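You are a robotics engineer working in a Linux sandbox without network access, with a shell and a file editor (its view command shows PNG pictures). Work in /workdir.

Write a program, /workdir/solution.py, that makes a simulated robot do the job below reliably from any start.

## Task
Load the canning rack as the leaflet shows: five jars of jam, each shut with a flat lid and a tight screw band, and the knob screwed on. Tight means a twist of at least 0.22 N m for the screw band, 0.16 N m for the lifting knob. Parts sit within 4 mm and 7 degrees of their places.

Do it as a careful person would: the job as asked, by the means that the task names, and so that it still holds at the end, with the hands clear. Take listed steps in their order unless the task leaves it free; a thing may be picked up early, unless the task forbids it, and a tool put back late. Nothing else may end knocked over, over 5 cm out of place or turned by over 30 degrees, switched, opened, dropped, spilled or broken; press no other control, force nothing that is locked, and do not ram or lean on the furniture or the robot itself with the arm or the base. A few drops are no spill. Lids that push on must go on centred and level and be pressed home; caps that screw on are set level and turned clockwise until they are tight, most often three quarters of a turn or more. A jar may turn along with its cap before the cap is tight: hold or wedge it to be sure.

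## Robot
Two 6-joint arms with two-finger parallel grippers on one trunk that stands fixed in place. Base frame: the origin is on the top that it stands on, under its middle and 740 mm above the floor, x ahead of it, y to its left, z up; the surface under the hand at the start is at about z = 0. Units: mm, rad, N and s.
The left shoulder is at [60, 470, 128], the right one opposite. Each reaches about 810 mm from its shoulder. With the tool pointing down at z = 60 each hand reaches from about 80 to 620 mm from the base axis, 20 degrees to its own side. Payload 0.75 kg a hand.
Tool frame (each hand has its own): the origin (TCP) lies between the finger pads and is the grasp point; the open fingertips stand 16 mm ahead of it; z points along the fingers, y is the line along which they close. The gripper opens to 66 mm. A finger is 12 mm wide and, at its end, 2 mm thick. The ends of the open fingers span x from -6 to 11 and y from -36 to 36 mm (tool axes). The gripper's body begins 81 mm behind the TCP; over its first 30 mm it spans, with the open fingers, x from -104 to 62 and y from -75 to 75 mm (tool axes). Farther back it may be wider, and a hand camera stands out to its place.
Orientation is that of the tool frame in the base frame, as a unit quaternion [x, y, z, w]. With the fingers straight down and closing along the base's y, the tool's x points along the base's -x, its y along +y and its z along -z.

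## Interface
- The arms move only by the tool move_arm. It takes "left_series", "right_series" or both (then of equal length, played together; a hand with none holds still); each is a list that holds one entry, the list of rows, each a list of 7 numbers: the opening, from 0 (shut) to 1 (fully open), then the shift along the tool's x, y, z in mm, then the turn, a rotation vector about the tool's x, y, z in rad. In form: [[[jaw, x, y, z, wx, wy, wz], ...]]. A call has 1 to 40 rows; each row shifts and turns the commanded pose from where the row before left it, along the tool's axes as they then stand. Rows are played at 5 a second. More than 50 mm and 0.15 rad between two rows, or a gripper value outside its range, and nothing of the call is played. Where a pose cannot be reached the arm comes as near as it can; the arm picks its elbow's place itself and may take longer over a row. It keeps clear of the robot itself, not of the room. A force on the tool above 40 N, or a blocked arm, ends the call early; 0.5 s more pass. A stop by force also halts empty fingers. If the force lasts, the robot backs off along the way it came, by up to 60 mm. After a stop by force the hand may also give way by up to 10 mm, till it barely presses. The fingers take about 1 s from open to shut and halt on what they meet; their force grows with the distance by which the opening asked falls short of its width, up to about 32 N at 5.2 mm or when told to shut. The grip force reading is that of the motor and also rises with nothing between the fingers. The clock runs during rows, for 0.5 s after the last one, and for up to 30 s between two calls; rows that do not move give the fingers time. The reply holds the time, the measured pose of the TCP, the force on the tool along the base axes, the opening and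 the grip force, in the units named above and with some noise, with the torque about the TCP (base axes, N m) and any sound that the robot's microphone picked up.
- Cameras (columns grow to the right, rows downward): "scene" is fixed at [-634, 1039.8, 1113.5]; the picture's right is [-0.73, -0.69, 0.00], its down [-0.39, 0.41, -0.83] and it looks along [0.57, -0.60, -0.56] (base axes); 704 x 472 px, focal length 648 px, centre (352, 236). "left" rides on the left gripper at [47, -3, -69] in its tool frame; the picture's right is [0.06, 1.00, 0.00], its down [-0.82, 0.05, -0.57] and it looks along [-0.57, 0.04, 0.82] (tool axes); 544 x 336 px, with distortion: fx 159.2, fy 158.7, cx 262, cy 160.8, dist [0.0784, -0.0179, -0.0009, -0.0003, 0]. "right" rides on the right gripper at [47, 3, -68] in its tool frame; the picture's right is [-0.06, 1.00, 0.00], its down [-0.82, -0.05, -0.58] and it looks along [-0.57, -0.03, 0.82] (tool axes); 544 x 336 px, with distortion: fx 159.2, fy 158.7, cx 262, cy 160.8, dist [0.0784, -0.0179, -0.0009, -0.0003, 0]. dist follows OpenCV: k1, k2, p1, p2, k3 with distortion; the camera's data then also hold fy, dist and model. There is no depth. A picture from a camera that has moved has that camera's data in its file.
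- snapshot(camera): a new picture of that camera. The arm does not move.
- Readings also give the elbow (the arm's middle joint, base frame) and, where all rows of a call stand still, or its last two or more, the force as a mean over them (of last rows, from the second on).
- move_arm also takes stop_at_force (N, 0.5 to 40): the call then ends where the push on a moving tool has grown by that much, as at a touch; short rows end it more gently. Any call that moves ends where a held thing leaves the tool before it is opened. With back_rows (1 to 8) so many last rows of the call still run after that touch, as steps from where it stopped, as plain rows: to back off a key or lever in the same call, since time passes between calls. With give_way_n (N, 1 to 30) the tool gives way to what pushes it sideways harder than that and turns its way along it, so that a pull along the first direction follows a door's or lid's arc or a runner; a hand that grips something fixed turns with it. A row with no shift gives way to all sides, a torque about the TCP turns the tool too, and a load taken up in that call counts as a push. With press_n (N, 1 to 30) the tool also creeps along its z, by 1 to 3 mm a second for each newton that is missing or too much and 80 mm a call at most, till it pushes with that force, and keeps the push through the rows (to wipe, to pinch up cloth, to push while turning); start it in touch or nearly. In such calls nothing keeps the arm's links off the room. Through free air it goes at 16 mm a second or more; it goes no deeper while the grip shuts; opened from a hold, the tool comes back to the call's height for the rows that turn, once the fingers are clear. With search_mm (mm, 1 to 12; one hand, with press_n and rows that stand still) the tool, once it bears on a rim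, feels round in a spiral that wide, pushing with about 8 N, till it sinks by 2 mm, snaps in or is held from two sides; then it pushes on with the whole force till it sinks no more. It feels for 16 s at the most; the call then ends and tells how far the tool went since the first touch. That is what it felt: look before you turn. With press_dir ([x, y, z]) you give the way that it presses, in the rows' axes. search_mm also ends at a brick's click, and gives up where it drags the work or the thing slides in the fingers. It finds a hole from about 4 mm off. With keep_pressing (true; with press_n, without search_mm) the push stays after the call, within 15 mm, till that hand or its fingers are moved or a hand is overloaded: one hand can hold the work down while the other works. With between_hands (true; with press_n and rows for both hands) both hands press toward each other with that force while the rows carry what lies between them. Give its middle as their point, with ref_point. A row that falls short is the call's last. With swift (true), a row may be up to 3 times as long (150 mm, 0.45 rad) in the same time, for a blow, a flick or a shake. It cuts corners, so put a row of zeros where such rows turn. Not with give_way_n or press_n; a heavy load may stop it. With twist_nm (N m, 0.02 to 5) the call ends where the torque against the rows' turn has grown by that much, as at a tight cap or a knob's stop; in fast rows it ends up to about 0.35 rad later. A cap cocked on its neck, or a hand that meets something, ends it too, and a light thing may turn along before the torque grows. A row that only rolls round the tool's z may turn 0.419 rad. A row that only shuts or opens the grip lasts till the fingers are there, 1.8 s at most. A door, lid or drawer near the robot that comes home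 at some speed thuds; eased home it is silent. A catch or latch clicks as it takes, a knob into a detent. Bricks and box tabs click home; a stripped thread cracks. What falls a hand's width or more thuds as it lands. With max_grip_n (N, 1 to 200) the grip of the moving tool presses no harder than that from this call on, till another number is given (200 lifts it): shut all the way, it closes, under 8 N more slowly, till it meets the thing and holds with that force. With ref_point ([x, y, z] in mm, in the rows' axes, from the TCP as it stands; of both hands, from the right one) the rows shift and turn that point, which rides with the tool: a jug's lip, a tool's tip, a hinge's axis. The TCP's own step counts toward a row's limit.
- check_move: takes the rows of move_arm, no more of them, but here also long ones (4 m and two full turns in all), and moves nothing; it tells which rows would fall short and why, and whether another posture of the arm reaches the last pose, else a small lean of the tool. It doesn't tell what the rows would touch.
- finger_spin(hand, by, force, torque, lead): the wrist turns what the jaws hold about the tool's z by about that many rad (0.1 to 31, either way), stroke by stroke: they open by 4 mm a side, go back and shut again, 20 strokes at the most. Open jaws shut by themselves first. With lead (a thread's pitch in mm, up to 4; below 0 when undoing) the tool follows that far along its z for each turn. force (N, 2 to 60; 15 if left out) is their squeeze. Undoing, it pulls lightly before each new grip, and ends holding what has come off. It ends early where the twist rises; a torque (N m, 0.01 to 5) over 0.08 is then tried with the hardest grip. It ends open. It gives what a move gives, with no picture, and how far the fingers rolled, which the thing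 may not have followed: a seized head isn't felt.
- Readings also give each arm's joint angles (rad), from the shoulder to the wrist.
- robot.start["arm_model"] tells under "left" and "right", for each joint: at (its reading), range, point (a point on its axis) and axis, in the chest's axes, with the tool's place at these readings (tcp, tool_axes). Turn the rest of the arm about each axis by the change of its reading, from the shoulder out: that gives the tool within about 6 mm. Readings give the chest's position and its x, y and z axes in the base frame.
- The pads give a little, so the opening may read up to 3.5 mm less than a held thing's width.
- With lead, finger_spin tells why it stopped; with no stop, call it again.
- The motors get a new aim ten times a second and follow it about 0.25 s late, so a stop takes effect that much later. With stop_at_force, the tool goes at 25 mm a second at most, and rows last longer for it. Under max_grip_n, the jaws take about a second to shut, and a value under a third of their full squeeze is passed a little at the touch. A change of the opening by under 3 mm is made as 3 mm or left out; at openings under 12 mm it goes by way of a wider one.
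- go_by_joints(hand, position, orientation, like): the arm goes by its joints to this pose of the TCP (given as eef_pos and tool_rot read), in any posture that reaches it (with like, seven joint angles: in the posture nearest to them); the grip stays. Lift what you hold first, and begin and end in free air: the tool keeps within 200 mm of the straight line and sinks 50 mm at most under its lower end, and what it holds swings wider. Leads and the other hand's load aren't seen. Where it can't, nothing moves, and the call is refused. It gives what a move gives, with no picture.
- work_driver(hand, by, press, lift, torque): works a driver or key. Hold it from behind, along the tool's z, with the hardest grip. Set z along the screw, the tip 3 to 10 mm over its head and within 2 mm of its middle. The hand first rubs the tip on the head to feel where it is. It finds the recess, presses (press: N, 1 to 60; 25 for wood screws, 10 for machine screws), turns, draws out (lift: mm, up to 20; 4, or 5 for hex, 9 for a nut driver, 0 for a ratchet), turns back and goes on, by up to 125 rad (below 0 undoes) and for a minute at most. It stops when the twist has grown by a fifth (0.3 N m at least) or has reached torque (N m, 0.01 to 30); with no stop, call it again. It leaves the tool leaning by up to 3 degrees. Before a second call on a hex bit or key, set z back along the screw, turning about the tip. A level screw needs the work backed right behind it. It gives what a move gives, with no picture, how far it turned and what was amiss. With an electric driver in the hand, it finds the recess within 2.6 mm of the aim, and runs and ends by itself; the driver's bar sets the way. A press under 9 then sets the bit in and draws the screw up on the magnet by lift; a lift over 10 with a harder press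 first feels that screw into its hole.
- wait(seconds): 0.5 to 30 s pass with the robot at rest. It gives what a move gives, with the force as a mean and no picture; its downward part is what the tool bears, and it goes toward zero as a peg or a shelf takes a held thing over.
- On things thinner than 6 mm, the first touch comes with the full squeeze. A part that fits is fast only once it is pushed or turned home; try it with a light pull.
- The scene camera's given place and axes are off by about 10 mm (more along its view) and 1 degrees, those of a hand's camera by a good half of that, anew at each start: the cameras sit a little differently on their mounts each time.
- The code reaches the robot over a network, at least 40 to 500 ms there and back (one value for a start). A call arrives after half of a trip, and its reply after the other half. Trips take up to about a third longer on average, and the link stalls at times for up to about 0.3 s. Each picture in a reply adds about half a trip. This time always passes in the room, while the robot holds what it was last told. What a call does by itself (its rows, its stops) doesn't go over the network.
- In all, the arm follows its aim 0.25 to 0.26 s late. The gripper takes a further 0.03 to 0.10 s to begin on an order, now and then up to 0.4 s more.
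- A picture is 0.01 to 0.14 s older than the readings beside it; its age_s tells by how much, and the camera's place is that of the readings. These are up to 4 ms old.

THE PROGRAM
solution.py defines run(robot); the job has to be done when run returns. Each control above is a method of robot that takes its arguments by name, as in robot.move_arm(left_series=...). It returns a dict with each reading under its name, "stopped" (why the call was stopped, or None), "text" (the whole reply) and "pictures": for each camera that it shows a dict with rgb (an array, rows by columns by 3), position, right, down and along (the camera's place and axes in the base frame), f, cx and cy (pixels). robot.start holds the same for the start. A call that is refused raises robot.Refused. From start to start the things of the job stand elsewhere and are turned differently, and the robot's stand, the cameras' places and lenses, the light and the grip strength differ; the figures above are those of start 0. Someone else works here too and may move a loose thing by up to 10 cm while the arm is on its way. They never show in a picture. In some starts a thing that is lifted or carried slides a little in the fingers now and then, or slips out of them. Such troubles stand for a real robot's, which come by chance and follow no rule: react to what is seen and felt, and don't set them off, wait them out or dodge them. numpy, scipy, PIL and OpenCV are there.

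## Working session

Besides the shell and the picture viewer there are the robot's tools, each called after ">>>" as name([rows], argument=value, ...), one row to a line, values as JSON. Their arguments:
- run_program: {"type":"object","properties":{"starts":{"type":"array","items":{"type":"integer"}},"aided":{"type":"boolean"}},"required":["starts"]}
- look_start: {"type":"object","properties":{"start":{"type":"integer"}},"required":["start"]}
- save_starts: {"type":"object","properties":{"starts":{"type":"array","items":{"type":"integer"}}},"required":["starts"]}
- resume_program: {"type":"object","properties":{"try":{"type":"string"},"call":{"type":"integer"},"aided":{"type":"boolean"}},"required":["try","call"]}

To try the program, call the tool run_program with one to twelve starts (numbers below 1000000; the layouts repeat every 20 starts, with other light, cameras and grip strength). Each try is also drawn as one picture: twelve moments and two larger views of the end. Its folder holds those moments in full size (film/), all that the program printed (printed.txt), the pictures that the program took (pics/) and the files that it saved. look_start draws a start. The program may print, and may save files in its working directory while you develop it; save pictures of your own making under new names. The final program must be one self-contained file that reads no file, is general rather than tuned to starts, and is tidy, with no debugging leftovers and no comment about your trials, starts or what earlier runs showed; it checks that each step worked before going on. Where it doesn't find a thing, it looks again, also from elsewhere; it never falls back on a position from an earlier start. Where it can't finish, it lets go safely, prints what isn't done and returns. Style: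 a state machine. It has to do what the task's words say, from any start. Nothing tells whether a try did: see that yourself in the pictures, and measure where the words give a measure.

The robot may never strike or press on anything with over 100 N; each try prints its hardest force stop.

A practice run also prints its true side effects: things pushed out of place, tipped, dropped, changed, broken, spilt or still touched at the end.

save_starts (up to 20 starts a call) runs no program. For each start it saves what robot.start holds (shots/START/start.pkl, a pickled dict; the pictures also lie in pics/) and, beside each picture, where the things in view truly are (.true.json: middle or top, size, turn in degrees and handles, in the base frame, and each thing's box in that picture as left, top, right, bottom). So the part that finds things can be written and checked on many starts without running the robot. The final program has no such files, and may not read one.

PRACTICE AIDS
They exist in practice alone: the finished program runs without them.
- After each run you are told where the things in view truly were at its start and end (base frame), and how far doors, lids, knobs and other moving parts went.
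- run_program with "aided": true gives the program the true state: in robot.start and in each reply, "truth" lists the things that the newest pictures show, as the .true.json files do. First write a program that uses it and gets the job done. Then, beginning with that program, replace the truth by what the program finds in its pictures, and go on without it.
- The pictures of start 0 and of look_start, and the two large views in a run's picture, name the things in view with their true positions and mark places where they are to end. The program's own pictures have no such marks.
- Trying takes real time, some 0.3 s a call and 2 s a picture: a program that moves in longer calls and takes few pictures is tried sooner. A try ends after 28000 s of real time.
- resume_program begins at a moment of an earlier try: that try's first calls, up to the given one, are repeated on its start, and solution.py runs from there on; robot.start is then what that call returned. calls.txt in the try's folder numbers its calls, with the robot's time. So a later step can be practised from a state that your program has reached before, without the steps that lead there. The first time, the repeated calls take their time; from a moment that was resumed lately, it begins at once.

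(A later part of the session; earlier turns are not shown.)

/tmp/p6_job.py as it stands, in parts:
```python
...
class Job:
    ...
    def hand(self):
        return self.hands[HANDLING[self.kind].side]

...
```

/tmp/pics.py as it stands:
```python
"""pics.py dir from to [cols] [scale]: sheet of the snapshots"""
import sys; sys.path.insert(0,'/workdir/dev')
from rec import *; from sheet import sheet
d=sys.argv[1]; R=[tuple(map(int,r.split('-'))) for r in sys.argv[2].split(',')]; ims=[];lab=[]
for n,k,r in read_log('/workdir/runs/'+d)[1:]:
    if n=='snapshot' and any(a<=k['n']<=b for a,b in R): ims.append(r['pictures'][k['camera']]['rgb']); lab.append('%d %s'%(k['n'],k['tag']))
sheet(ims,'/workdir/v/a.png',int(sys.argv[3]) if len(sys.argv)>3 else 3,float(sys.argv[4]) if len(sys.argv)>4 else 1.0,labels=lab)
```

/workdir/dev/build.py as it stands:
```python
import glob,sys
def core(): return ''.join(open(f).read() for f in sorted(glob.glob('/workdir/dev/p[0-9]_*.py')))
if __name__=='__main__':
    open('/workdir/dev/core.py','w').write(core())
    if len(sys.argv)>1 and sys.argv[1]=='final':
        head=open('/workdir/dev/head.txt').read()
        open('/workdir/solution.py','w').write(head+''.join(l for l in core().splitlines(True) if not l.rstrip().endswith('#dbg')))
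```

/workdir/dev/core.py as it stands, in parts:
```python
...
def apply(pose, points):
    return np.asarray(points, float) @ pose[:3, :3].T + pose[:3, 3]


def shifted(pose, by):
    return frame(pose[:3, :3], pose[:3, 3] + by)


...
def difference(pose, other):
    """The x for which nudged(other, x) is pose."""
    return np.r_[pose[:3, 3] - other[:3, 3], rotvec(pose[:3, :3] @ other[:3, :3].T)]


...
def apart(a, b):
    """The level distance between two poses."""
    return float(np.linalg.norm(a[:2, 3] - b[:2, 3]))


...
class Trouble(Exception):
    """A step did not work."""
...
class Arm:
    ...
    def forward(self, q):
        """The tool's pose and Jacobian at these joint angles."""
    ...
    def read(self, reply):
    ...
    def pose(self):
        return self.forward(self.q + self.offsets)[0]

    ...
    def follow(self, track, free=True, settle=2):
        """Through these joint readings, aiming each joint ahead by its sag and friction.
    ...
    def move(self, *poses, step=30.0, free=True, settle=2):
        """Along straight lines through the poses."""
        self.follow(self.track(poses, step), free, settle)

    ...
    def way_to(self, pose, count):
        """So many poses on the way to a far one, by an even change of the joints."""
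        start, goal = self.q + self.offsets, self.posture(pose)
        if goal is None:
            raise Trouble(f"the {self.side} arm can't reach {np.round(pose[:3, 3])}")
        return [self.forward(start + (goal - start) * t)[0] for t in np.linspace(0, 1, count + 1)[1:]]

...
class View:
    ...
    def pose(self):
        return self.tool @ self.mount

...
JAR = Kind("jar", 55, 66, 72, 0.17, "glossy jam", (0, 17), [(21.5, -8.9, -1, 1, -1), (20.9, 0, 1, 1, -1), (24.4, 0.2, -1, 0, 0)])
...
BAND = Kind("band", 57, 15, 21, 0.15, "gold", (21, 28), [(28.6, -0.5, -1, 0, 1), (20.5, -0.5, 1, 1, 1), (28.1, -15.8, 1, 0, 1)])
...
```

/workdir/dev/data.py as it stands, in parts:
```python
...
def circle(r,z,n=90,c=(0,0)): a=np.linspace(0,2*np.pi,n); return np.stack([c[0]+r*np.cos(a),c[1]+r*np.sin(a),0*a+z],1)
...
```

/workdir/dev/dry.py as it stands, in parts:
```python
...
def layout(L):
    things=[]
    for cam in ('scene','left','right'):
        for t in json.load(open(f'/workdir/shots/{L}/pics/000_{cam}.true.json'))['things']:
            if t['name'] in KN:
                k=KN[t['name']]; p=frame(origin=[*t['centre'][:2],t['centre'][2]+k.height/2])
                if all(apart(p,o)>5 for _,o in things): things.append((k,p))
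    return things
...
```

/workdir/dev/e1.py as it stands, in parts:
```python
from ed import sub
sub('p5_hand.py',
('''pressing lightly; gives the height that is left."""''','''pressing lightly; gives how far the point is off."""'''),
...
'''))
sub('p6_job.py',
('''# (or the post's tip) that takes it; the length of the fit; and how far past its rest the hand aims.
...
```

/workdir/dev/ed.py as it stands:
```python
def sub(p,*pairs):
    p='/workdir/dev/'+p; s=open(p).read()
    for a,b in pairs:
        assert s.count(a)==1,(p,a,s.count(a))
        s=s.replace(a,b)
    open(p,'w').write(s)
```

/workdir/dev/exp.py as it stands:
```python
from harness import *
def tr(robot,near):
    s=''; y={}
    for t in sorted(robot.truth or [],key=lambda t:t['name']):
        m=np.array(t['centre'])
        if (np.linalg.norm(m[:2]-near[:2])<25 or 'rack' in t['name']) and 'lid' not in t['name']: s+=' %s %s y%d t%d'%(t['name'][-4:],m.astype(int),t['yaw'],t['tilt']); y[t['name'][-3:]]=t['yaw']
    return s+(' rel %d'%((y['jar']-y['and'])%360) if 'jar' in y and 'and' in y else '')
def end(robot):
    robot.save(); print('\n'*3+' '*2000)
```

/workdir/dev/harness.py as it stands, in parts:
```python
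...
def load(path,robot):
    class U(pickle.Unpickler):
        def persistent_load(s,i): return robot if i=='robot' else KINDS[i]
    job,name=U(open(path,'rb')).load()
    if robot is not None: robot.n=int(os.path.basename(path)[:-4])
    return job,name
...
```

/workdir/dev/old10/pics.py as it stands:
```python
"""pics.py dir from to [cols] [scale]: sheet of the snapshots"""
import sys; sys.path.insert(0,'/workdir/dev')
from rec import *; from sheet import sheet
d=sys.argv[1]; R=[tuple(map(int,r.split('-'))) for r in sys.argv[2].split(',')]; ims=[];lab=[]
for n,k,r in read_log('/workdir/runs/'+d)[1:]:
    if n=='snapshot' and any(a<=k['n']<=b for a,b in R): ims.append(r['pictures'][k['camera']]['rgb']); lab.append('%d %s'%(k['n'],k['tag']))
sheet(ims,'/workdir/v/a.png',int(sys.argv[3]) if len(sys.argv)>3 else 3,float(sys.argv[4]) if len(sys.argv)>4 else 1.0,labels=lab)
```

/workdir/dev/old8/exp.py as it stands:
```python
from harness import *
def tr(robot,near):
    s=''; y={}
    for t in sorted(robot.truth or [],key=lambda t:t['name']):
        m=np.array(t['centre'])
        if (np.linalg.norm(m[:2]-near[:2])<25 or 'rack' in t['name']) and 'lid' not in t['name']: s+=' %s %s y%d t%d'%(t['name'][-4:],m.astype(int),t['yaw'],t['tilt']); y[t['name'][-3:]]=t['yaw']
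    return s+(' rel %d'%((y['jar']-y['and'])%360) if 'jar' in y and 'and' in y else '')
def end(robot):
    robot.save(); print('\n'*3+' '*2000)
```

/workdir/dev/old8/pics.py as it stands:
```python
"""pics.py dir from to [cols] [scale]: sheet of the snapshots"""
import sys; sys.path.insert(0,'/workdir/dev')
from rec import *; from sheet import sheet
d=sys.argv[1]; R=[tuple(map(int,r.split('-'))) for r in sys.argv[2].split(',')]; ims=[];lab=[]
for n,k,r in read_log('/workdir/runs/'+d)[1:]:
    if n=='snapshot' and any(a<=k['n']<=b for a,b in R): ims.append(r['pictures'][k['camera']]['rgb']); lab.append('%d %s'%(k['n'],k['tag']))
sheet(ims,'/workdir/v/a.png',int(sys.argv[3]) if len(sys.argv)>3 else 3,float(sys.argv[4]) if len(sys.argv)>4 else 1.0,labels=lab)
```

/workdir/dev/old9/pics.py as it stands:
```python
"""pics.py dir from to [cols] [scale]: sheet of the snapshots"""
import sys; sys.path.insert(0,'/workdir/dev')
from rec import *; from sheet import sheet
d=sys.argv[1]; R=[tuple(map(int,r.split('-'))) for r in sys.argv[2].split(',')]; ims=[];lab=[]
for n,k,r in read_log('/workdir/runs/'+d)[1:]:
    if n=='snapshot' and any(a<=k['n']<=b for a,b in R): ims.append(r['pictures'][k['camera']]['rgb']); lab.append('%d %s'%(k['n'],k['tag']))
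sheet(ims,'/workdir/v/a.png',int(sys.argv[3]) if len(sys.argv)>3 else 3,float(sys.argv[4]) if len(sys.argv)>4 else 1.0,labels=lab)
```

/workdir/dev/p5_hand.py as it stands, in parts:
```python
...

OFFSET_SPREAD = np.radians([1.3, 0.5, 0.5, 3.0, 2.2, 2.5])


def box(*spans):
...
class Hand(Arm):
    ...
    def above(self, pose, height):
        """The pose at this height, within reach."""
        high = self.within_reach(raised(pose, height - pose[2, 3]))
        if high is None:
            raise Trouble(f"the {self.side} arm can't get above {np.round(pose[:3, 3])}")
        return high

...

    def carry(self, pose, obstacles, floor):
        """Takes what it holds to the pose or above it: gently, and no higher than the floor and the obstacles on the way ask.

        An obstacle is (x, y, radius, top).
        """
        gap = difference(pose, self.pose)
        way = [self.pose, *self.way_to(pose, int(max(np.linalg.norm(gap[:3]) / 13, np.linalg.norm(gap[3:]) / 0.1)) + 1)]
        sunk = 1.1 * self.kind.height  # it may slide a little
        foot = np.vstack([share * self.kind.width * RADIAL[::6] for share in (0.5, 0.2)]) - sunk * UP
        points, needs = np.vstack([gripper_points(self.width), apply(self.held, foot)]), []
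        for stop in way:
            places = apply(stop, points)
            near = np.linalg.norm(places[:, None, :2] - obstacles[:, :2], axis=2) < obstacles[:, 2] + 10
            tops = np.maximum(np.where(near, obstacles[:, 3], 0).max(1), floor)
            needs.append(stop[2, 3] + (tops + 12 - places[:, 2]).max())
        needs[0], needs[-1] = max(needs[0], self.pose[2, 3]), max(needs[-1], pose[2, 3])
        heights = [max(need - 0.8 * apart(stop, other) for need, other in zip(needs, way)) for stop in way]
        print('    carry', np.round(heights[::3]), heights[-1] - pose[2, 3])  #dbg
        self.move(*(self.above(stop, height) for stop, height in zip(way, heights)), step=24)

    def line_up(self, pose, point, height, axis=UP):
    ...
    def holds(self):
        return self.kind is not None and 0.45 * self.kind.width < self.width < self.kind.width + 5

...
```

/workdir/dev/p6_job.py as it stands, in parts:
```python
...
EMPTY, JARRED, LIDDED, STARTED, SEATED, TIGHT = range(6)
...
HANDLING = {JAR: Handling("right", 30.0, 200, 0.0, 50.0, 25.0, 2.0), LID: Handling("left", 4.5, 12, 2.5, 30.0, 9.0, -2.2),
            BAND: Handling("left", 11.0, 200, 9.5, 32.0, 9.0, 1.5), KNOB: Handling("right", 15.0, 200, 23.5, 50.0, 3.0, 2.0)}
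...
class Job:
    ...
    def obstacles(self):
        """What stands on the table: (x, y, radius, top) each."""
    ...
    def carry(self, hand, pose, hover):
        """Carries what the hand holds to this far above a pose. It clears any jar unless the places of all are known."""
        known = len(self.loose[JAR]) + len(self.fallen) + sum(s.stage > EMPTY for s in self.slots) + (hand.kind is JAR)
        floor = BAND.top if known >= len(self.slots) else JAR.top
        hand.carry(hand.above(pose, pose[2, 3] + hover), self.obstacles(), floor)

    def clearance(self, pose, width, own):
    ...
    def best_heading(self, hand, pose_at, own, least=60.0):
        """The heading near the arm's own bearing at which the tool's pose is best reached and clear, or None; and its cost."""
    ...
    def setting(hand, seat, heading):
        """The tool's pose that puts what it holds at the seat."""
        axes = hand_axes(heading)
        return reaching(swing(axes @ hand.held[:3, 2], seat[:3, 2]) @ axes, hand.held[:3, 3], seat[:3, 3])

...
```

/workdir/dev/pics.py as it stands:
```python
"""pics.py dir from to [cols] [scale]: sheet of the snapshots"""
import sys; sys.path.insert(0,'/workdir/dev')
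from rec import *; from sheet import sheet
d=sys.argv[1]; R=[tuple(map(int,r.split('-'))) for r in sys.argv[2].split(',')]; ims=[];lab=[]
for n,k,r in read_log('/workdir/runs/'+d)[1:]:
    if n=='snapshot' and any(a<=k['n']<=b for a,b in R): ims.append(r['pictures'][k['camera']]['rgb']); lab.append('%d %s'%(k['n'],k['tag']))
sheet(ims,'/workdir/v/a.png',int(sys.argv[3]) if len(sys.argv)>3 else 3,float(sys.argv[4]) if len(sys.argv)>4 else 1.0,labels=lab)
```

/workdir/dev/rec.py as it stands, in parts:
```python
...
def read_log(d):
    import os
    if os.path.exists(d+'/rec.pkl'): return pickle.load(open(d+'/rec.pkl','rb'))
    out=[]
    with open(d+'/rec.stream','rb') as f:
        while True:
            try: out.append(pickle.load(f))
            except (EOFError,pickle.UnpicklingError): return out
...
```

View /workdir/v/b.png

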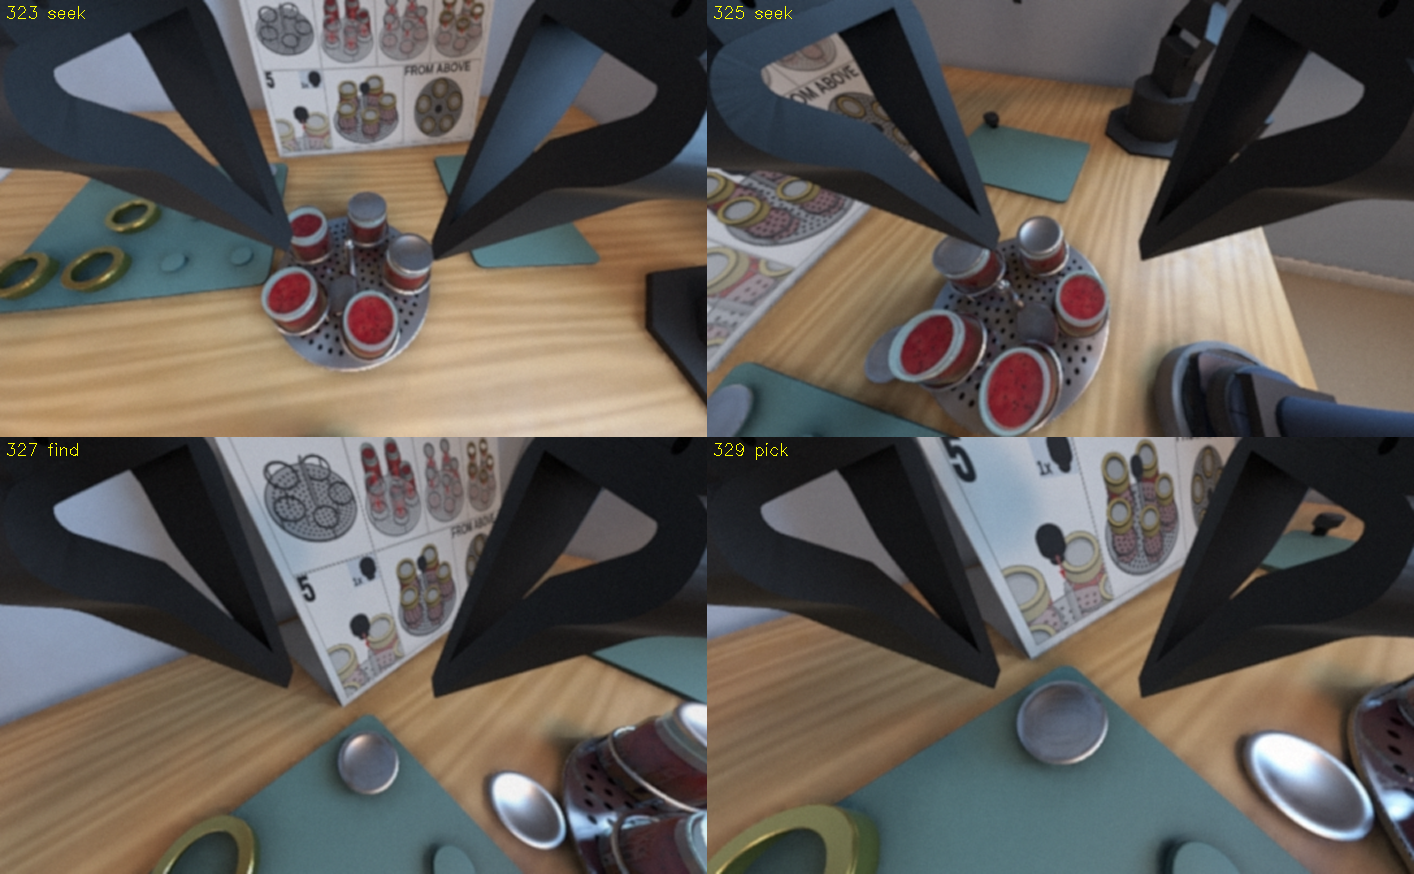

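```bash
cd /workdir/dev && cat > /tmp/q.py <<'E'
import sys; sys.path.insert(0,'/workdir/dev')
from exp import *
job,n=load('/workdir/runs/037_start232/ck/174.pkl',None)
for k,v in job.loose.items(): print(k.name,[(p[:3,3].round(),round(q,2)) for p,q in v])
print(job.fallen, job.right.pose[:3,3])
import re,glob
for d in sorted(glob.glob('/workdir/runs/03[47]_*')):
    L=open(d+'/printed.txt').read().splitlines(); out=[]
    for i,l in enumerate(L):
        if l.startswith('    carry') and ' place jar' in L[i-1]:
            out.append(int(max(map(float,re.search(r'\[(.*?)\]',l)[1].split()))))
    print(d[-3:],out)
E
python3 /tmp/q.py; ls ../runs/029_start172 ../runs/024_start122 | head -30
```

```text
jar [(array([ 362., -236.,   72.]), np.float64(0.38)), (array([ 278., -336.,   72.]), np.float64(0.37))]
lid []
band []
knob []
[] [ 302.31 -385.97   89.29]
200 [146, 171, 146, 157, 147]
201 [102, 171, 101, 171, 108]
202 [102, 170, 102, 169, 102]
203 [107, 171, 101, 171, 102, 101]
204 [174, 171, 102, 159, 101]
205 [101, 170, 143, 147, 105]
206 [102, 170, 102, 146, 147]
209 [107, 171, 101, 171, 102]
210 [108, 170, 101, 170, 102]
213 [107, 170, 103, 160, 147]
214 [143, 171, 106, 101, 108]
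216 [101, 171, 101, 146, 148]
217 [107, 170, 100, 99, 170, 101, 109]
218 [108, 170, 108, 147, 145]
219 [101, 170, 143, 106, 145]
220 [109, 170, 102, 159, 150]
221 [102, 170, 101, 172, 108]
222 [147, 169, 146, 172, 149]
223 [107, 170, 102, 170, 101]
225 [100, 171, 108, 102, 147]
228 [102, 170, 145, 158, 107]
231 [104, 169, 145, 100, 101]
232 [100, 170, 146, 103, 144]
235 [107, 171, 102, 147, 147]
../runs/024_start122:
calls.txt
ck
film
film.png
pics
printed.txt
rec.stream
solution.py

../runs/029_start172:
calls.txt
ck
film
film.png
pics
printed.txt
rec.stream
solution.py
```

```bash
cd /workdir/dev && mkdir -p old13 && cp p?_*.py head.txt old13/ && cat > /tmp/q.py <<'E'
import sys; sys.path.insert(0,'/workdir/dev')
from exp import *
import re,glob
from dry import layout
real=[];ph=[];miss=0;tot=0
for d in sorted(glob.glob('/workdir/runs/03[47]_*')):
    L=int(d.split('start')[1])%20; T=[p for k,p in layout(L) if k is JAR]
    txt=open(d+'/printed.txt').read()
    if 'TROUBLE' in txt.split('sight_rims')[0]: continue
    for m in re.finditer(r'\[(\d+)\] place jar',txt):
        job,n=load(d+'/ck/%03d.pkl'%int(m[1]),None)
        left=[t for t in T if all(apart(t,k)>25 for k in job.taken[JAR])]
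        for p,q in job.loose[JAR]:
            e=min([apart(p,t) for t in left]+[999])
            (real if e<20 else ph).append((round(q,2),int(min(apart(p,t) for t in T))))
        tot+=len(left); miss+=sum(all(apart(p,t)>=20 for p,_ in job.loose[JAR]) for t in left)
print('real',np.percentile([r[0] for r in real],[0,5,10,25,50,75]),len(real),'missing',miss,'of',tot); print('phantom',sorted((float(a),b) for a,b in set(ph)))
E
python3 /tmp/q.py; sed -n 1,125p p3_view.py
```

```text
real [0.6 0.7 0.7 0.8 0.8 0.8] 174 missing 6 of 180
phantom [(0.34, 54), (0.35, 51), (0.35, 59), (0.36, 42), (0.38, 52), (0.4, 41), (0.4, 51), (0.43, 45), (0.45, 47), (0.49, 53)]

# ---------------------------------------------------------------- pictures

# A finger's outline in the tool frame, with y counted from the inner face: far edge, tip, near edge.
FINGER = np.array([[[-2.28, 0, 15.85], [-26.96, 6.89, -52.07]],
                   [[-2.28, 0, 15.85], [7.48, 0, 15.87]],
                   [[7.48, 1.78, 15.87], [17.83, 24.64, -35.95]]])
WOOD_HUES = np.array([0.23, -0.31])


def blur(image, sigma):
    return cv2.GaussianBlur(image, (0, 0), sigma)


def sample(image, uv):
    """The image's values at pixel places."""
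    flat = np.asarray(uv, np.float32).reshape(-1, 2)
    padded = np.resize(flat, (-(-max(len(flat), 1) // 256), 256, 2))
    values = cv2.remap(image, padded, None, cv2.INTER_LINEAR, borderMode=cv2.BORDER_REPLICATE)
    return values.reshape(-1, *image.shape[2:])[:len(flat)].reshape(uv.shape[:-1] + image.shape[2:])


def fit(residual, x, spread, scale=0.5, rounds=4):
    """Robust Gauss-Newton for residuals in pixels; x is drawn toward 0 with the given spread."""
    x, spread = np.array(x, float), np.asarray(spread, float)
    for _ in range(rounds):
        r = residual(x)
        slopes = np.stack([(residual(x + e * 1e-3) - r) * 1e3 for e in np.diag(spread)], 1)
        weighted = slopes.T / (scale ** 2 + r ** 2)
        x -= spread * np.linalg.solve(weighted @ slopes + np.eye(len(x)), weighted @ r + x / spread)
    return x


def steepest(profiles, steps, reach):
    """Where each profile (sampled every half pixel) rises most within reach, and by how much."""
    rise = profiles[:, 4:] - profiles[:, :-4]
    places = steps[2:-2]
    best = np.where(np.abs(places) <= reach, rise * (1 - 0.3 * (places / reach) ** 2), -np.inf).argmax(1)
    near = np.clip(best[:, None] + np.arange(-3, 4), 0, len(places) - 1)
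    weights = np.maximum(np.take_along_axis(rise, near, 1), 0) ** 3 + 1e-12
    return (weights * places[near]).sum(1) / weights.sum(1), rise[np.arange(len(rise)), best]


def across(uv, normals, reach):
    """Pixel places along each normal, and their distances."""
    steps = np.arange(-np.ceil(reach) - 2.5, np.ceil(reach) + 2.6, 0.5)
    return uv[:, None] + steps[:, None] * normals[:, None], steps


def camera_pose(picture):
    axes = np.array([picture["right"], picture["down"], picture["along"]]).T
    return frame(rot(rotvec(axes)), picture["position"])


class View:
    """A picture of a hand's camera, with the tool's pose and the camera's place on the tool."""

    def __init__(self, picture, tool, mount, width, cast=(0.0, 0.0)):
        self.rgb = blur(picture["rgb"].astype(np.float32), 0.5)
        self.grey = self.rgb.mean(2)
        self.size = np.array(self.grey.shape[::-1])
        self.focal = np.array([picture["f"], picture.get("fy", picture["f"])])
        self.centre = np.array([picture["cx"], picture["cy"]]) - 0.5
        self.dist = picture.get("dist", np.zeros(5))
        self.tool, self.mount, self.width, self.cast = tool, mount, width, cast
        self.free = self.beside_fingers()

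    @property
    def pose(self):
        return self.tool @ self.mount

    @property
    def eye(self):
        return self.pose[:3, 3]

    @cached_property
    def hues(self):
        """How much redder and how much bluer than green each pixel is, less the camera's cast."""
        red, green, blue = np.log(blur(self.rgb, 0.7) + 3).transpose(2, 0, 1)
        return red - green - self.cast[0], blue - green - self.cast[1]

    def wood_cast(self):
        """The camera's cast, from the hues of the wooden top."""
        wood = np.dstack(self.hues)[self.colours["wood"] * self.free > 0.9]
        return self.cast + np.median(wood, 0) - WOOD_HUES if len(wood) > 2000 else self.cast

    @cached_property
    def colours(self):
        """For each colour of the job, 1 at the pixels that have it."""
        red, blue = self.hues
        wood = (red > 0.0) & (red < 0.6) & (blue < -0.14) & (red + blue > -0.25)
        teal = (red < -0.13) & (red + blue < -0.1) & (blue > -0.16)
        light = self.grey / np.percentile(self.grey[self.free > 0], 40)
        jam = (red > 0.3) & (red + blue > 0.27)
        masks = {"jam": jam, "glossy jam": jam | ((light > 1.2) & (red > 0.15) & (red + blue > 0.09)),
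                 "steel": (red + blue > -0.07) & (red < 0.22) & (blue > -0.14) & (self.grey > 50),
                 "gold": (blue < -0.16) & (red + blue < -0.16),
                 "black": (light < 0.58) & (red + blue > -0.1) & (red < 0.3),
                 "wood": wood, "table": wood | teal}
        return {name: blur(mask.astype(np.float32), 0.7) for name, mask in masks.items()}

    def pixels(self, local):
        """Pixel places of points in the camera's frame."""
        k1, k2, p1, p2 = self.dist[:4]
        depth = np.maximum(local[..., 2], 1.0)
        x, y = local[..., 0] / depth, local[..., 1] / depth
        r2 = np.minimum(x * x + y * y, 3.6)
        gain = 1 + r2 * (k1 + r2 * k2)
        return np.stack([x * gain + 2 * p1 * x * y + p2 * (r2 + 2 * x * x),
                         y * gain + p1 * (r2 + 2 * y * y) + 2 * p2 * x * y], -1) * self.focal + self.centre

    def project(self, points, pose=None):
        """Pixel places of points in the base frame, or in the frame of the given pose."""
        return self.pixels(apply(inv(self.pose) if pose is None else inv(self.pose) @ pose, points))

    def rays(self, uv):
        local = np.concatenate([(uv - self.centre) / self.focal, np.ones(uv.shape[:-1] + (1,))], -1)
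        for _ in range(8):
            local[..., :2] += 0.9 * (uv - self.pixels(local)) / self.focal
        return unit(local @ self.pose[:3, :3].T)

    def on_plane(self, uv, height, pose=np.eye(4)):
        """Where the pixels' rays meet the plane at this height, in the frame of the pose."""
        eye, rays = apply(inv(pose), self.eye), self.rays(uv) @ pose[:3, :3]
        return eye + rays * ((height - eye[2]) / np.minimum(rays[..., 2:], -1e-3))
```

```bash
cd /workdir/dev && cat ed.py && python3 - <<'E'
from ed import sub
sub('p5_hand.py',
('''    def carry(self, pose, obstacles, floor):
        """Takes what it holds to the pose or above it: gently, and no higher than the floor and the obstacles on the way ask.

        An obstacle is (x, y, radius, top).
        """
        gap = difference(pose, self.pose)
        way = [self.pose, *self.way_to(pose, int(max(np.linalg.norm(gap[:3]) / 13, np.linalg.norm(gap[3:]) / 0.1)) + 1)]
        sunk = 1.1 * self.kind.height  # it may slide a little
''','''    def detours(self, way, obstacles, floor):
        """The way bent so that less of what the hand holds passes high over obstacles, the best first; last the way as it is."""
        line, t = np.array([apply(stop, self.held[:3, 3])[:2] for stop in way]), np.linspace(0, 1, len(way))[:, None]
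        sizes = np.linalg.norm(line[-1] - line[0]) * np.linspace(0, 0.7, 1000)[:, None, None]
        early, late = sizes * np.random.default_rng(0).normal(size=(2, 1000, 1, 2))
        bends = 3 * t * (1 - t) * ((1 - t) * early + t * late)
        curves, known = line + bends, np.vstack([line, FREE_SPAN])
        near = np.linalg.norm(curves[:, :, None] - obstacles[:, :2], axis=3) < obstacles[:, 2] + self.kind.width / 2 + 13
        costs = (np.linalg.norm(np.diff(curves, axis=1), axis=2) * (np.where(near, obstacles[:, 3] - floor, 0).max(2)[:, 1:].clip(0) + 14)).sum(1)
        fits = (curves >= known.min(0)) & (curves <= known.max(0)) & (np.linalg.norm(curves - self.shoulder[:2], axis=2, keepdims=True) < 660)
        better = [k for k in np.argsort(costs) if costs[k] < 0.9 * costs[0] and fits[k].all()]
        return [[shifted(stop, [*bend, 0]) for stop, bend in zip(way, bends[k])] for k in better[:5] + [0]]

    def over(self, way, obstacles, floor):
        """The way, raised no higher than the floor and the obstacles ask for the hand and what it holds."""
        sunk = 1.1 * self.kind.height  # it may slide a little
'''),
('''        needs[0], needs[-1] = max(needs[0], self.pose[2, 3]), max(needs[-1], pose[2, 3])
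''','''        needs[0], needs[-1] = max(needs[0], way[0][2, 3]), max(needs[-1], way[-1][2, 3])
'''),
('''        print('    carry', np.round(heights[::3]), heights[-1] - pose[2, 3])  #dbg
        self.move(*(self.above(stop, height) for stop, height in zip(way, heights)), step=24)
''','''        print('    carry', np.round(heights[::3]), heights[-1] - way[-1][2, 3], way[len(way) * 2 // 3][:2, 3].round())  #dbg
        return [self.above(stop, height) for stop, height in zip(way, heights)]

    def carry(self, pose, obstacles, floor):
        """Takes what it holds to the pose or above it: gently and low, round the obstacles rather than over them.

        An obstacle is (x, y, radius, top).
        """
        gap = difference(pose, self.pose)
        way = [self.pose, *self.way_to(pose, int(max(np.linalg.norm(gap[:3]) / 13, np.linalg.norm(gap[3:]) / 0.1)) + 1)]
        for detour in self.detours(way, obstacles, floor):
            try:
                track = self.track(self.over(detour, obstacles, floor), 24)
            except Trouble:
                continue
            return self.follow(track)
        raise Trouble(f"the {self.side} arm can't carry the {self.kind.name} to {np.round(pose[:3, 3])}")
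'''),
('''OFFSET_SPREAD = np.radians([1.3, 0.5, 0.5, 3.0, 2.2, 2.5])
''','''OFFSET_SPREAD = np.radians([1.3, 0.5, 0.5, 3.0, 2.2, 2.5])
FREE_SPAN = [(120, -200), (360, 120)]  # the corners of the stretch round the rack in which a way may bend
'''))
sub('p6_job.py',
('''        known = len(self.loose[JAR]) + len(self.fallen) + sum(s.stage > EMPTY for s in self.slots) + (hand.kind is JAR)
        floor = BAND.top if known >= len(self.slots) else JAR.top
        hand.carry(hand.above(pose, pose[2, 3] + hover), self.obstacles(), floor)
''','''        sure, floor = [t for t in self.loose[JAR] if t[1] > 0.5], JAR.top
        if len(sure) + len(self.fallen) + sum(s.stage > EMPTY for s in self.slots) + (hand.kind is JAR) >= len(self.slots):
            self.loose[JAR], floor = sure, BAND.top
        hand.carry(hand.above(pose, pose[2, 3] + hover), self.obstacles(), floor)
'''))
E
python3 build.py && cat > routetest.py <<'E'
"""dev: plots the carry routes at the checkpoints of a run"""
import sys,re,time,io,contextlib; sys.path.insert(0,'/workdir/dev')
from exp import *
ims=[]
for d in sys.argv[1:]:
    d='/workdir/runs/'+d; txt=open(d+'/printed.txt').read()
    for kind in ('jar','lid','band'):
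        im=np.full((450,270,3),255,np.uint8); px=lambda p:(int((p[0]-20)/2),int((450-p[1])/2)); out=[]
        for m in re.finditer(r'\[(\d+)\] place '+kind,txt):
            job,n=load(d+'/ck/%03d.pkl'%int(m[1]),None); h=job.hand; seat=job.seat
            heading=job.best_heading(h,lambda a:job.setting(h,seat,a),seat)[0]
            got=[]; h.follow=lambda t,*a,**k:got.extend(t); t=time.time(); o=io.StringIO()
            with contextlib.redirect_stdout(o): job.carry(h,job.setting(h,seat,heading),HANDLING[job.kind].hover)
            P=np.array([h.forward(q+h.offsets)[0][:3,3] for q in got]); out.append('%d/%d/%d/%.1fs'%(P[:,2].max(),len(P),o.getvalue().count('carry'),time.time()-t))
            for a,b in zip(P,P[1:]):
                c=np.clip((b[2]-(50 if kind!='jar' else 90))/70,0,1); cv2.line(im,px(a),px(b),(int(255*(1-c)),0,int(255*c)),1)
        for x,y,r,z in job.obstacles(): cv2.circle(im,px((x,y)),int(r/2),(0,150,0))
        cv2.circle(im,px((0,0)),26,(0,0,0)); ims.append(im); print(d[-3:],kind,out)
cv2.imwrite('/workdir/v/a.png',np.vstack([np.hstack(ims[i:i+6]) for i in range(0,len(ims),6)]))
E
python3 routetest.py 037_start232 037_start220 037_start231 037_start222 2>&1 | tail -20
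```

```text
def sub(p,*pairs):
    p='/workdir/dev/'+p; s=open(p).read()
    for a,b in pairs:
        assert s.count(a)==1,(p,a,s.count(a))
        s=s.replace(a,b)
    open(p,'w').write(s)
232 jar ['106/23/1/0.1s', '109/26/1/0.1s', '107/29/1/0.1s', '108/28/1/0.1s', '107/24/1/0.1s']
232 lid []
232 band []
220 jar ['108/22/1/0.1s', '106/32/1/0.1s', '108/24/1/0.1s', '108/32/1/0.1s', '109/27/1/0.1s']
220 lid ['114/32/1/0.2s', '115/23/1/0.1s', '116/19/1/0.1s', '115/13/1/0.1s', '117/26/1/0.2s']
220 band ['120/34/1/0.2s', '118/33/1/0.2s', '117/36/1/0.2s', '116/29/1/0.2s', '118/38/1/0.2s']
231 jar ['109/21/1/0.1s', '116/23/1/0.1s', '106/23/1/0.1s', '106/24/1/0.1s', '106/23/1/0.1s']
231 lid ['118/26/1/0.1s', '116/25/1/0.2s', '117/23/1/0.1s', '117/19/1/0.1s', '117/22/1/0.1s']
231 band ['119/36/1/0.2s', '119/32/1/0.2s', '119/46/1/0.3s', '117/32/1/0.2s', '117/33/1/0.2s']
222 jar ['108/23/1/0.1s', '116/35/1/0.1s', '107/24/1/0.1s', '108/37/1/0.1s', '106/29/1/0.1s']
222 lid ['118/28/1/0.2s', '117/17/1/0.1s', '118/29/1/0.2s', '115/19/1/0.1s', '116/26/1/0.2s']
222 band ['120/31/1/0.2s', '117/29/1/0.2s', '118/46/1/0.2s', '119/43/1/0.2s', '119/35/1/0.2s', '118/30/1/0.2s', '116/15/1/0.1s']
```

View /workdir/v/a.png

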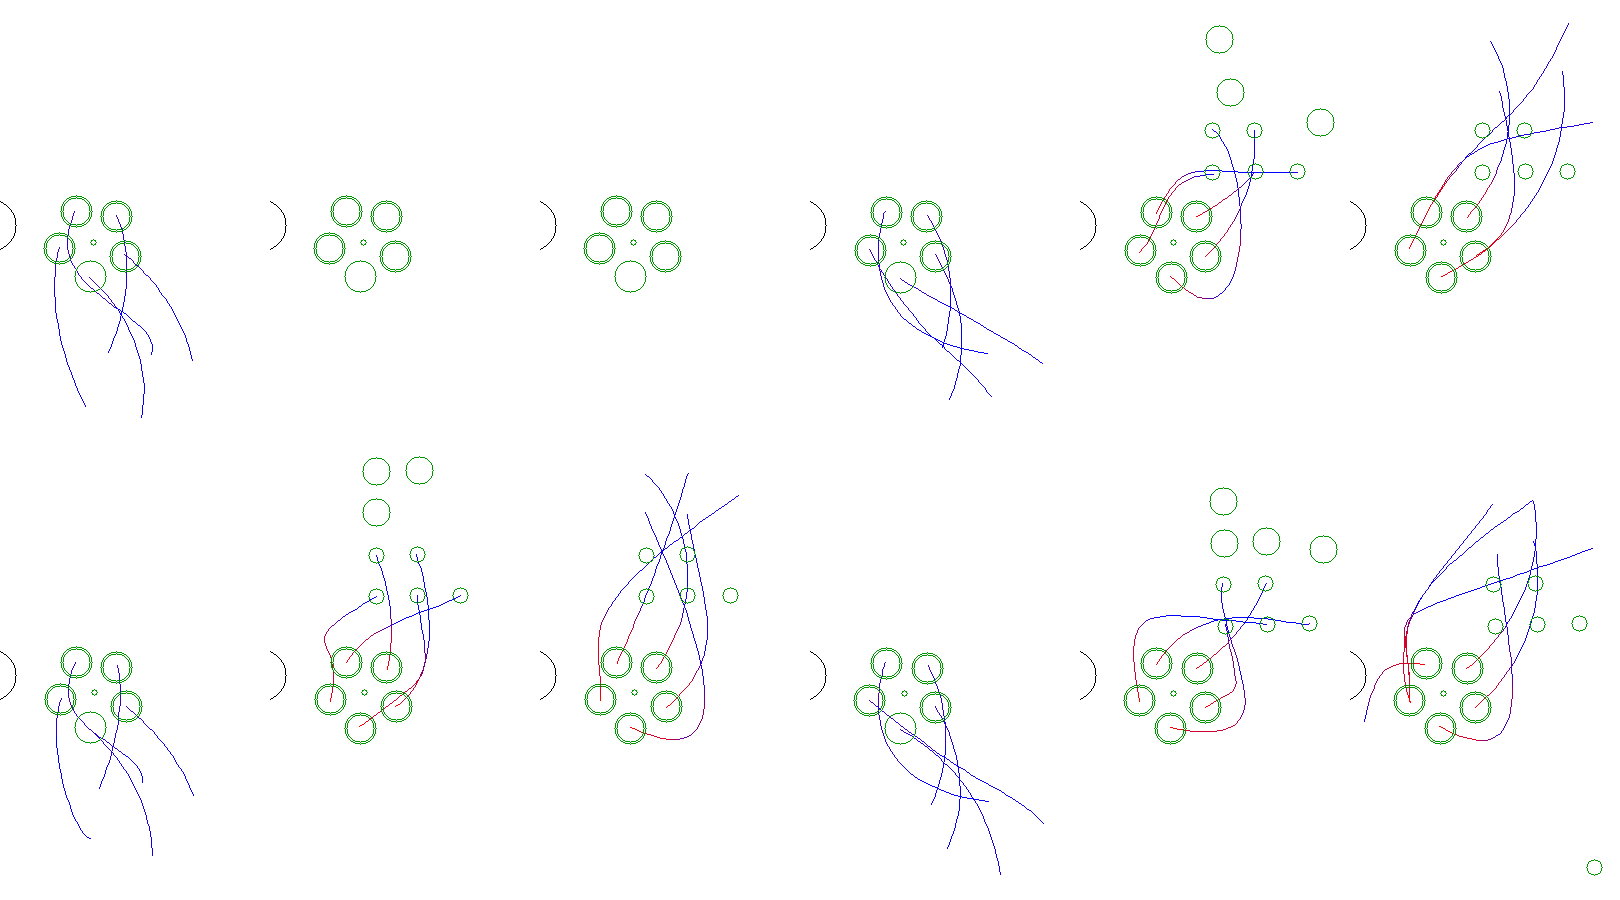

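```bash
cd /workdir && sed -n '322,425p' runs/037_start222/printed.txt | grep -v "inch\|NOTE.*head" | cut -c1-170
```

```text
[424] find band 3 t=673
    guess [386.99 347.58  22.16] [-0. -0.  1.] 0.16 -0.7580699622217096
[426] pick band 3 t=678
    near [385.2 347.2  21.2] [ 0.   -0.01  1.  ] 0.94 1.00 0.16
    at [ 0.68  0.42 -0.78] [ 0.01 -0.01 -0.01]
    held [1.1 0.1 3.8] [-0.17  0.01 -0.99] 0.99 was [1.8 0.  4.2] [-0.17  0.02 -0.99] 55.8
[435] place band 3 t=689
    carry [ 59.  54.  54.  54.  54.  54.  54.  75. 109. 109. 132. 133. 120.] 0.0
    held [1.  0.1 4. ] [-0.16  0.01 -0.99] 0.94 was [1.1 0.1 3.8] [-0.17  0.01 -0.99] 55.8
    rack 48 [-0.23 -2.73  2.05 -0.    0.    0.  ]
      hook [4.45 0.62 7.51] -3.1
      hook [-1.85 -0.12  6.67] -3.1
      hook [-1.76  0.31  6.1 ]
place: the band doesn't go over the lid
    TROUBLE
[443] recover band 3 t=708
    held [2.9 0.4 3.3] [ 0.08  0.02 -1.  ] 0.83 was [1.1 0.1 3.8] [-0.17  0.01 -0.99] 55.8
    carry [115. 133. 128. 114. 109.  84.  57.  56.  55.  55.  54.  53.  53.] 0.0
      down 3.2 [ 0.5  -1.03  3.04] [-2.0, 0.7, 2.4]
      down -1.5 [ 0.9  -0.91  0.38] [-4.3, 1.2, 5.9]
[456] centre_lid band 3 t=732
    look lid [138.4 -60.3  77. ] [-1.45 -9.96  1.03 -0.01 -0.05] 0.55 1.00
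    rack 46 [ 0.21  0.25  0.72  0.   -0.    0.  ]
    look lid [141.  -60.2  77. ] [ 1.09 -9.85  1.05  0.01  0.04] 0.48 1.00
    rack 55 [-0.04  0.53  0.4   0.    0.    0.  ]
    look lid [140.6 -58.4  76.8] [ 0.77 -8.06  0.82  0.01 -0.01] 0.64 1.00
    edge 49.0 [ 1.54 -7.54  1.31]
    held [ 3.   0.  13.8] [ 0.01  0.02 -1.  ] 0.71 was [ 3.   0.  12.5] [ 0.01  0.01 -1.  ] 49.0
      down 1.0 [0.6  0.92 2.63] [-0.8, -3.3, 2.7]
[485] inspect lid 3 t=780
    placed [140.6 -52.6  77.6] [ 1.68  0.17  0.67 -0.01 -0.01] 0.63 0.97 jam 0.000
[489] plan lid 3 t=790
[489] seek band 3 t=790
    rack 0 None
    rack 0 None
[494] find band 3 t=802
    guess [301.02 346.7   19.92] [0.02 0.01 1.  ] 0.0 -0.47270467264041727
[496] pick band 3 t=804
    near [301.6 344.3  21.2] [-0. -0.  1.] 1.00 1.00 0.0
    at [-0.51 -0.07  0.12] [ 0.   -0.01 -0.  ]
    held [ 2.5 -0.   4. ] [-0.02 -0.   -1.  ] 0.87 was [2.2 0.  5. ] [-0.01  0.01 -1.  ] 55.4
[507] place band 3 t=817
    carry [ 58.  54.  54.  54.  54.  54.  70. 105. 109. 121. 133. 120.] 0.0
    held [ 2.5 -0.   4.1] [-0.02 -0.01 -1.  ] 0.80 was [ 2.5 -0.   4. ] [-0.02 -0.   -1.  ] 55.4
    rack 26 [ 0.12 -2.6   1.72  0.    0.   -0.  ]
      hook [ 1.16 -0.15 11.08] -3.1
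      hook [-2.4  -0.03  6.55] -3.1
      hook [-2.14  0.36  0.34]
      down 0 [-0.24 -2.34  0.31]
[520] inspect band 3 t=842
    placed [140.  -54.5  84.1] [ 1.07 -1.72  0.19  0.    0.01] 0.74 1.00 jam 0.000
[521] plan band 3 t=842
[521] find band 1 t=842
    guess [389.48 347.15  20.84] [ 0.   -0.02  1.  ] 0.16 -0.7567411806592884
[523] pick band 1 t=848
    near [388.  346.5  21.1] [ 0.   -0.01  1.  ] 0.95 1.00 0.16
    at [ 0.54 -0.21 -1.05] [-0.01  0.    0.  ]
    held [ 1.4 -0.   3.5] [-0.17 -0.01 -0.99] 0.99 was [1.5 0.  4. ] [-0.16 -0.01 -0.99] 55.8
[531] place band 1 t=858
    carry [ 58.  54.  53.  53.  53.  53.  53.  64.  97. 109.] 0.0
    held [ 1.5 -0.   3.6] [-0.17 -0.   -0.99] 0.82 was [ 1.4 -0.   3.5] [-0.17 -0.01 -0.99] 55.8
    rack 34 [-0.77 -1.72  0.73 -0.    0.    0.  ]
      hook [4.77 0.29 6.8 ] -3.1
      hook [-2.72  0.59  9.75] -3.1
      hook [-1.49  0.07  2.45]
      down 0 [-0.2   0.07 -0.1 ]
[542] inspect band 1 t=880
    placed [254.   13.8  80.9] [ 0.67  0.96 -1.47  0.   -0.01] 0.85 0.99 jam 0.000
[543] plan band 1 t=880
[543] find band 2 t=880
[558] find band 2 t=917
    guess [ 52.22 -92.39  16.11] [-0.   -0.01  1.  ] 0.4 1.1916542754356125
[572] pick band 2 t=945
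    near [ 51.5 -90.1  15.5] [-0.    0.01  1.  ] 1.00 1.00 0.4
```

```bash
cd /workdir && sed -n '238,322p' runs/037_start222/printed.txt | grep -v "inch\|NOTE.*head\|    at \|rack\|find band\|plan band" | cut -c1-170; python3 dev/pics.py 037_start222 420-446,456-464 3 1.0
```

```text
[331] inspect lid 2 t=526
    placed [171.6  24.6  75.3] [-1.05  2.66 -0.27  0.    0.01] 0.57 1.00 jam 0.000
[332] plan lid 2 t=526
    guess [308.51 263.83  21.44] [0.02 0.01 1.  ] 0.32 -0.6925158489172398
[334] pick band 4 t=529
    near [308.7 253.4  26.1] [-0.02 -0.02  1.  ] 0.28 0.44 0.32
pick: the band isn't where it was seen
    TROUBLE
[336] recover band 4 t=531
    guess [318.5  234.7   21.78] [-0. -0.  1.] 0.48 -0.7384465819740268
[342] pick band 4 t=540
    near [318.4 234.9  22.1] [-0. -0.  1.] 0.97 1.00 0.48
    held [-1.6 -0.   6.6] [-0.47  0.01 -0.89] 0.94 was [-1.3  0.   6.9] [-0.47  0.01 -0.88] 56.2
[353] place band 4 t=554
    carry [ 58.  55.  55.  56.  80. 110. 110. 111. 111. 110.] 0.0
    held [-1.6  0.1  7. ] [-0.47  0.   -0.88] 0.86 was [-1.6 -0.   6.6] [-0.47  0.01 -0.89] 56.2
      hook [4.32 1.24 6.24] 2.2
      hook [-1.2   0.59  3.25] 2.2
      hook [-2.15  0.91  1.19]
      down 0 [-1.63 -0.56  1.07]
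[366] inspect band 4 t=578
    placed [ 201.3 -107.4   83. ] [-0.78 -0.18 -0.23  0.    0.01] 0.94 0.99 jam 0.000
    guess [390.15 265.9   21.55] [-0.   -0.01  1.  ] 0.32 -0.7536163834492317
[369] pick band 0 t=584
    near [388.7 265.   21.5] [ 0.   -0.01  1.  ] 0.91 1.00 0.24
    held [-0.4 -0.   3.3] [-0.24 -0.01 -0.97] 0.95 was [-0.7  0.   3.6] [-0.25 -0.   -0.97] 55.8
[377] place band 0 t=595
    carry [ 58.  53.  53.  53.  53.  53.  53.  78. 108. 108.] 0.0
    held [-0.4  0.   3.6] [-0.24 -0.   -0.97] 0.90 was [-0.4 -0.   3.3] [-0.24 -0.01 -0.97] 55.8
      hook [ 2.97  0.56 10.1 ] 2.2
      hook [-2.37  0.79  7.63] 2.2
      hook [-1.61 -0.94  5.36]
      down 0 [-1.14  1.13  0.03]
[388] inspect band 0 t=617
    placed [270.9 -65.   81.7] [-0.62  0.62 -0.88  0.    0.01] 0.88 0.99 jam 0.000
    guess [504.85 251.08  20.63] [ 0.01 -0.01  1.  ] 0.16 -0.857223569095926
[391] pick band 3 t=623
    near [504.6 250.5  21.1] [ 0.01 -0.02  1.  ] 0.90 1.00 0.16
    held [-0.2  0.1  2.8] [-0.16 -0.   -0.99] 0.96 was [-0.1  0.   2.6] [-0.15 -0.   -0.99] 55.4
[399] place band 3 t=632
    carry [ 55.  52.  52.  52.  52.  52.  53.  84. 108. 113. 131. 131. 129.] 0.0
    held [-0.3 -0.1  2.9] [-0.16 -0.01 -0.99] 0.91 was [-0.2  0.1  2.8] [-0.16 -0.   -0.99] 55.4
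      hook [3.54 0.05 9.83] -3.1
      hook [-2.74  0.81  8.58] -3.1
      hook [-1.54  1.87  4.28]
      down 0 [ 0.01 -0.53  1.75]
[413] inspect band 3 t=660
    placed [142.2 -50.8  82.9] [ 3.23  1.93 -0.96  0.15  0.  ] 0.35 0.00 jam 0.000
    badly [143.6 -52.5  78.3] [ 4.71  0.25 -5.59  0.13 -0.12] 0.47 0.00
    placed [143.1 -52.1  81.2] [ 4.13  0.66 -2.67  0.17 -0.04] 0.33 0.00 jam 0.000
    badly [143.3 -53.7  76.5] [ 4.35 -0.94 -7.38  0.12 -0.12] 0.49 0.00
    placed [142.1 -54.4  79.1] [ 3.21 -1.61 -4.74 -0.14  0.07] 0.58 0.00 jam 0.000
    badly [142.1 -55.5  75.3] [ 3.2  -2.69 -8.54 -0.24  0.2 ] 0.60 0.00
    placed [145.  -51.9  82.9] [ 6.07  0.83 -1.02  0.11 -0.11] 0.64 0.00 jam 0.000
    badly [144.4 -50.2  84.6] [ 5.41  2.6   0.68  0.31 -0.05] 0.50 0.00
```

```bash
cd /workdir && python3 dev/pics.py 037_start222 398-421 3 1.0; python3 - <<'E'
import sys; sys.path.insert(0,'/workdir/dev')
from rec import *
import numpy as np
np.set_printoptions(precision=1,suppress=True,linewidth=200)
for n,k,r in read_log('/workdir/runs/037_start222')[401:416]:
    if n=='move_arm': print(k['n'],len(k['left_series'][0]),np.array(r['left_eef_pos']),r['left_width'],np.array(r['left_contact_force']),r['stopped'],[l for l in r['text'].splitlines() if 'heard' in l], np.array(k['left_series'][0])[:,1:4].sum(0))
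E
```

```text
401 1 [139.3 -39.6 120.5] 55.4 [-0.8 10.9 -1. ] None [] [0. 0. 0.]
403 6 [138.  -31.6 106.8] 55.4 [  1.9 -14.9  -0.5] None [] [10.4  0.7  1.8]
404 3 [139.5 -32.  102.9] 55.4 [ 0.6 -2.4  4.8] None [] [ 5.5  0.3 16.1]
405 3 [137.5 -32.6  98.8] 55.4 [-1.   7.5  0.3] None [] [-0.5 -2.3  1.5]
406 3 [138.4 -32.4  99. ] 55.4 [-2.1  7.5  0. ] None [] [0.  1.5 1.2]
407 3 [138.6 -32.   96.7] 55.4 [-2.   7.7  0.9] None [] [-0.2 -1.3  0.8]
408 4 [138.1 -32.9  93.5] 55.4 [-1.3  8.8 -0.9] None [] [ 1.2 -0.6  5.1]
409 4 [138.  -38.9  91.9] 55.4 [-0.7  3.1  1.9] None [] [-5.4  0.1  2.7]
410 7 [139.1 -41.4  92. ] 55.4 [-1.7 14.2 -1.5] None [] [-2.2  1.   1.2]
411 4 [140.6 -40.1  89.7] 55.4 [-0.9  6.1  0.8] None [] [2.1 2.2 2.7]
412 5 [140.3 -40.2  89.9] 65.5 [-0.4  0.3 -2.5] None [] [-0.5 -1.4 -8.7]
413 6 [140.5 -37.8 150.7] 65.5 [ 0.6  0.  -5.6] None [] [ -6.6   3.4 -66.5]
415 4 [139.8 -39.6 147.5] 65.5 [-2.5 18.8 -4.2] None [] [ 0.3  0.1 17.3]
```

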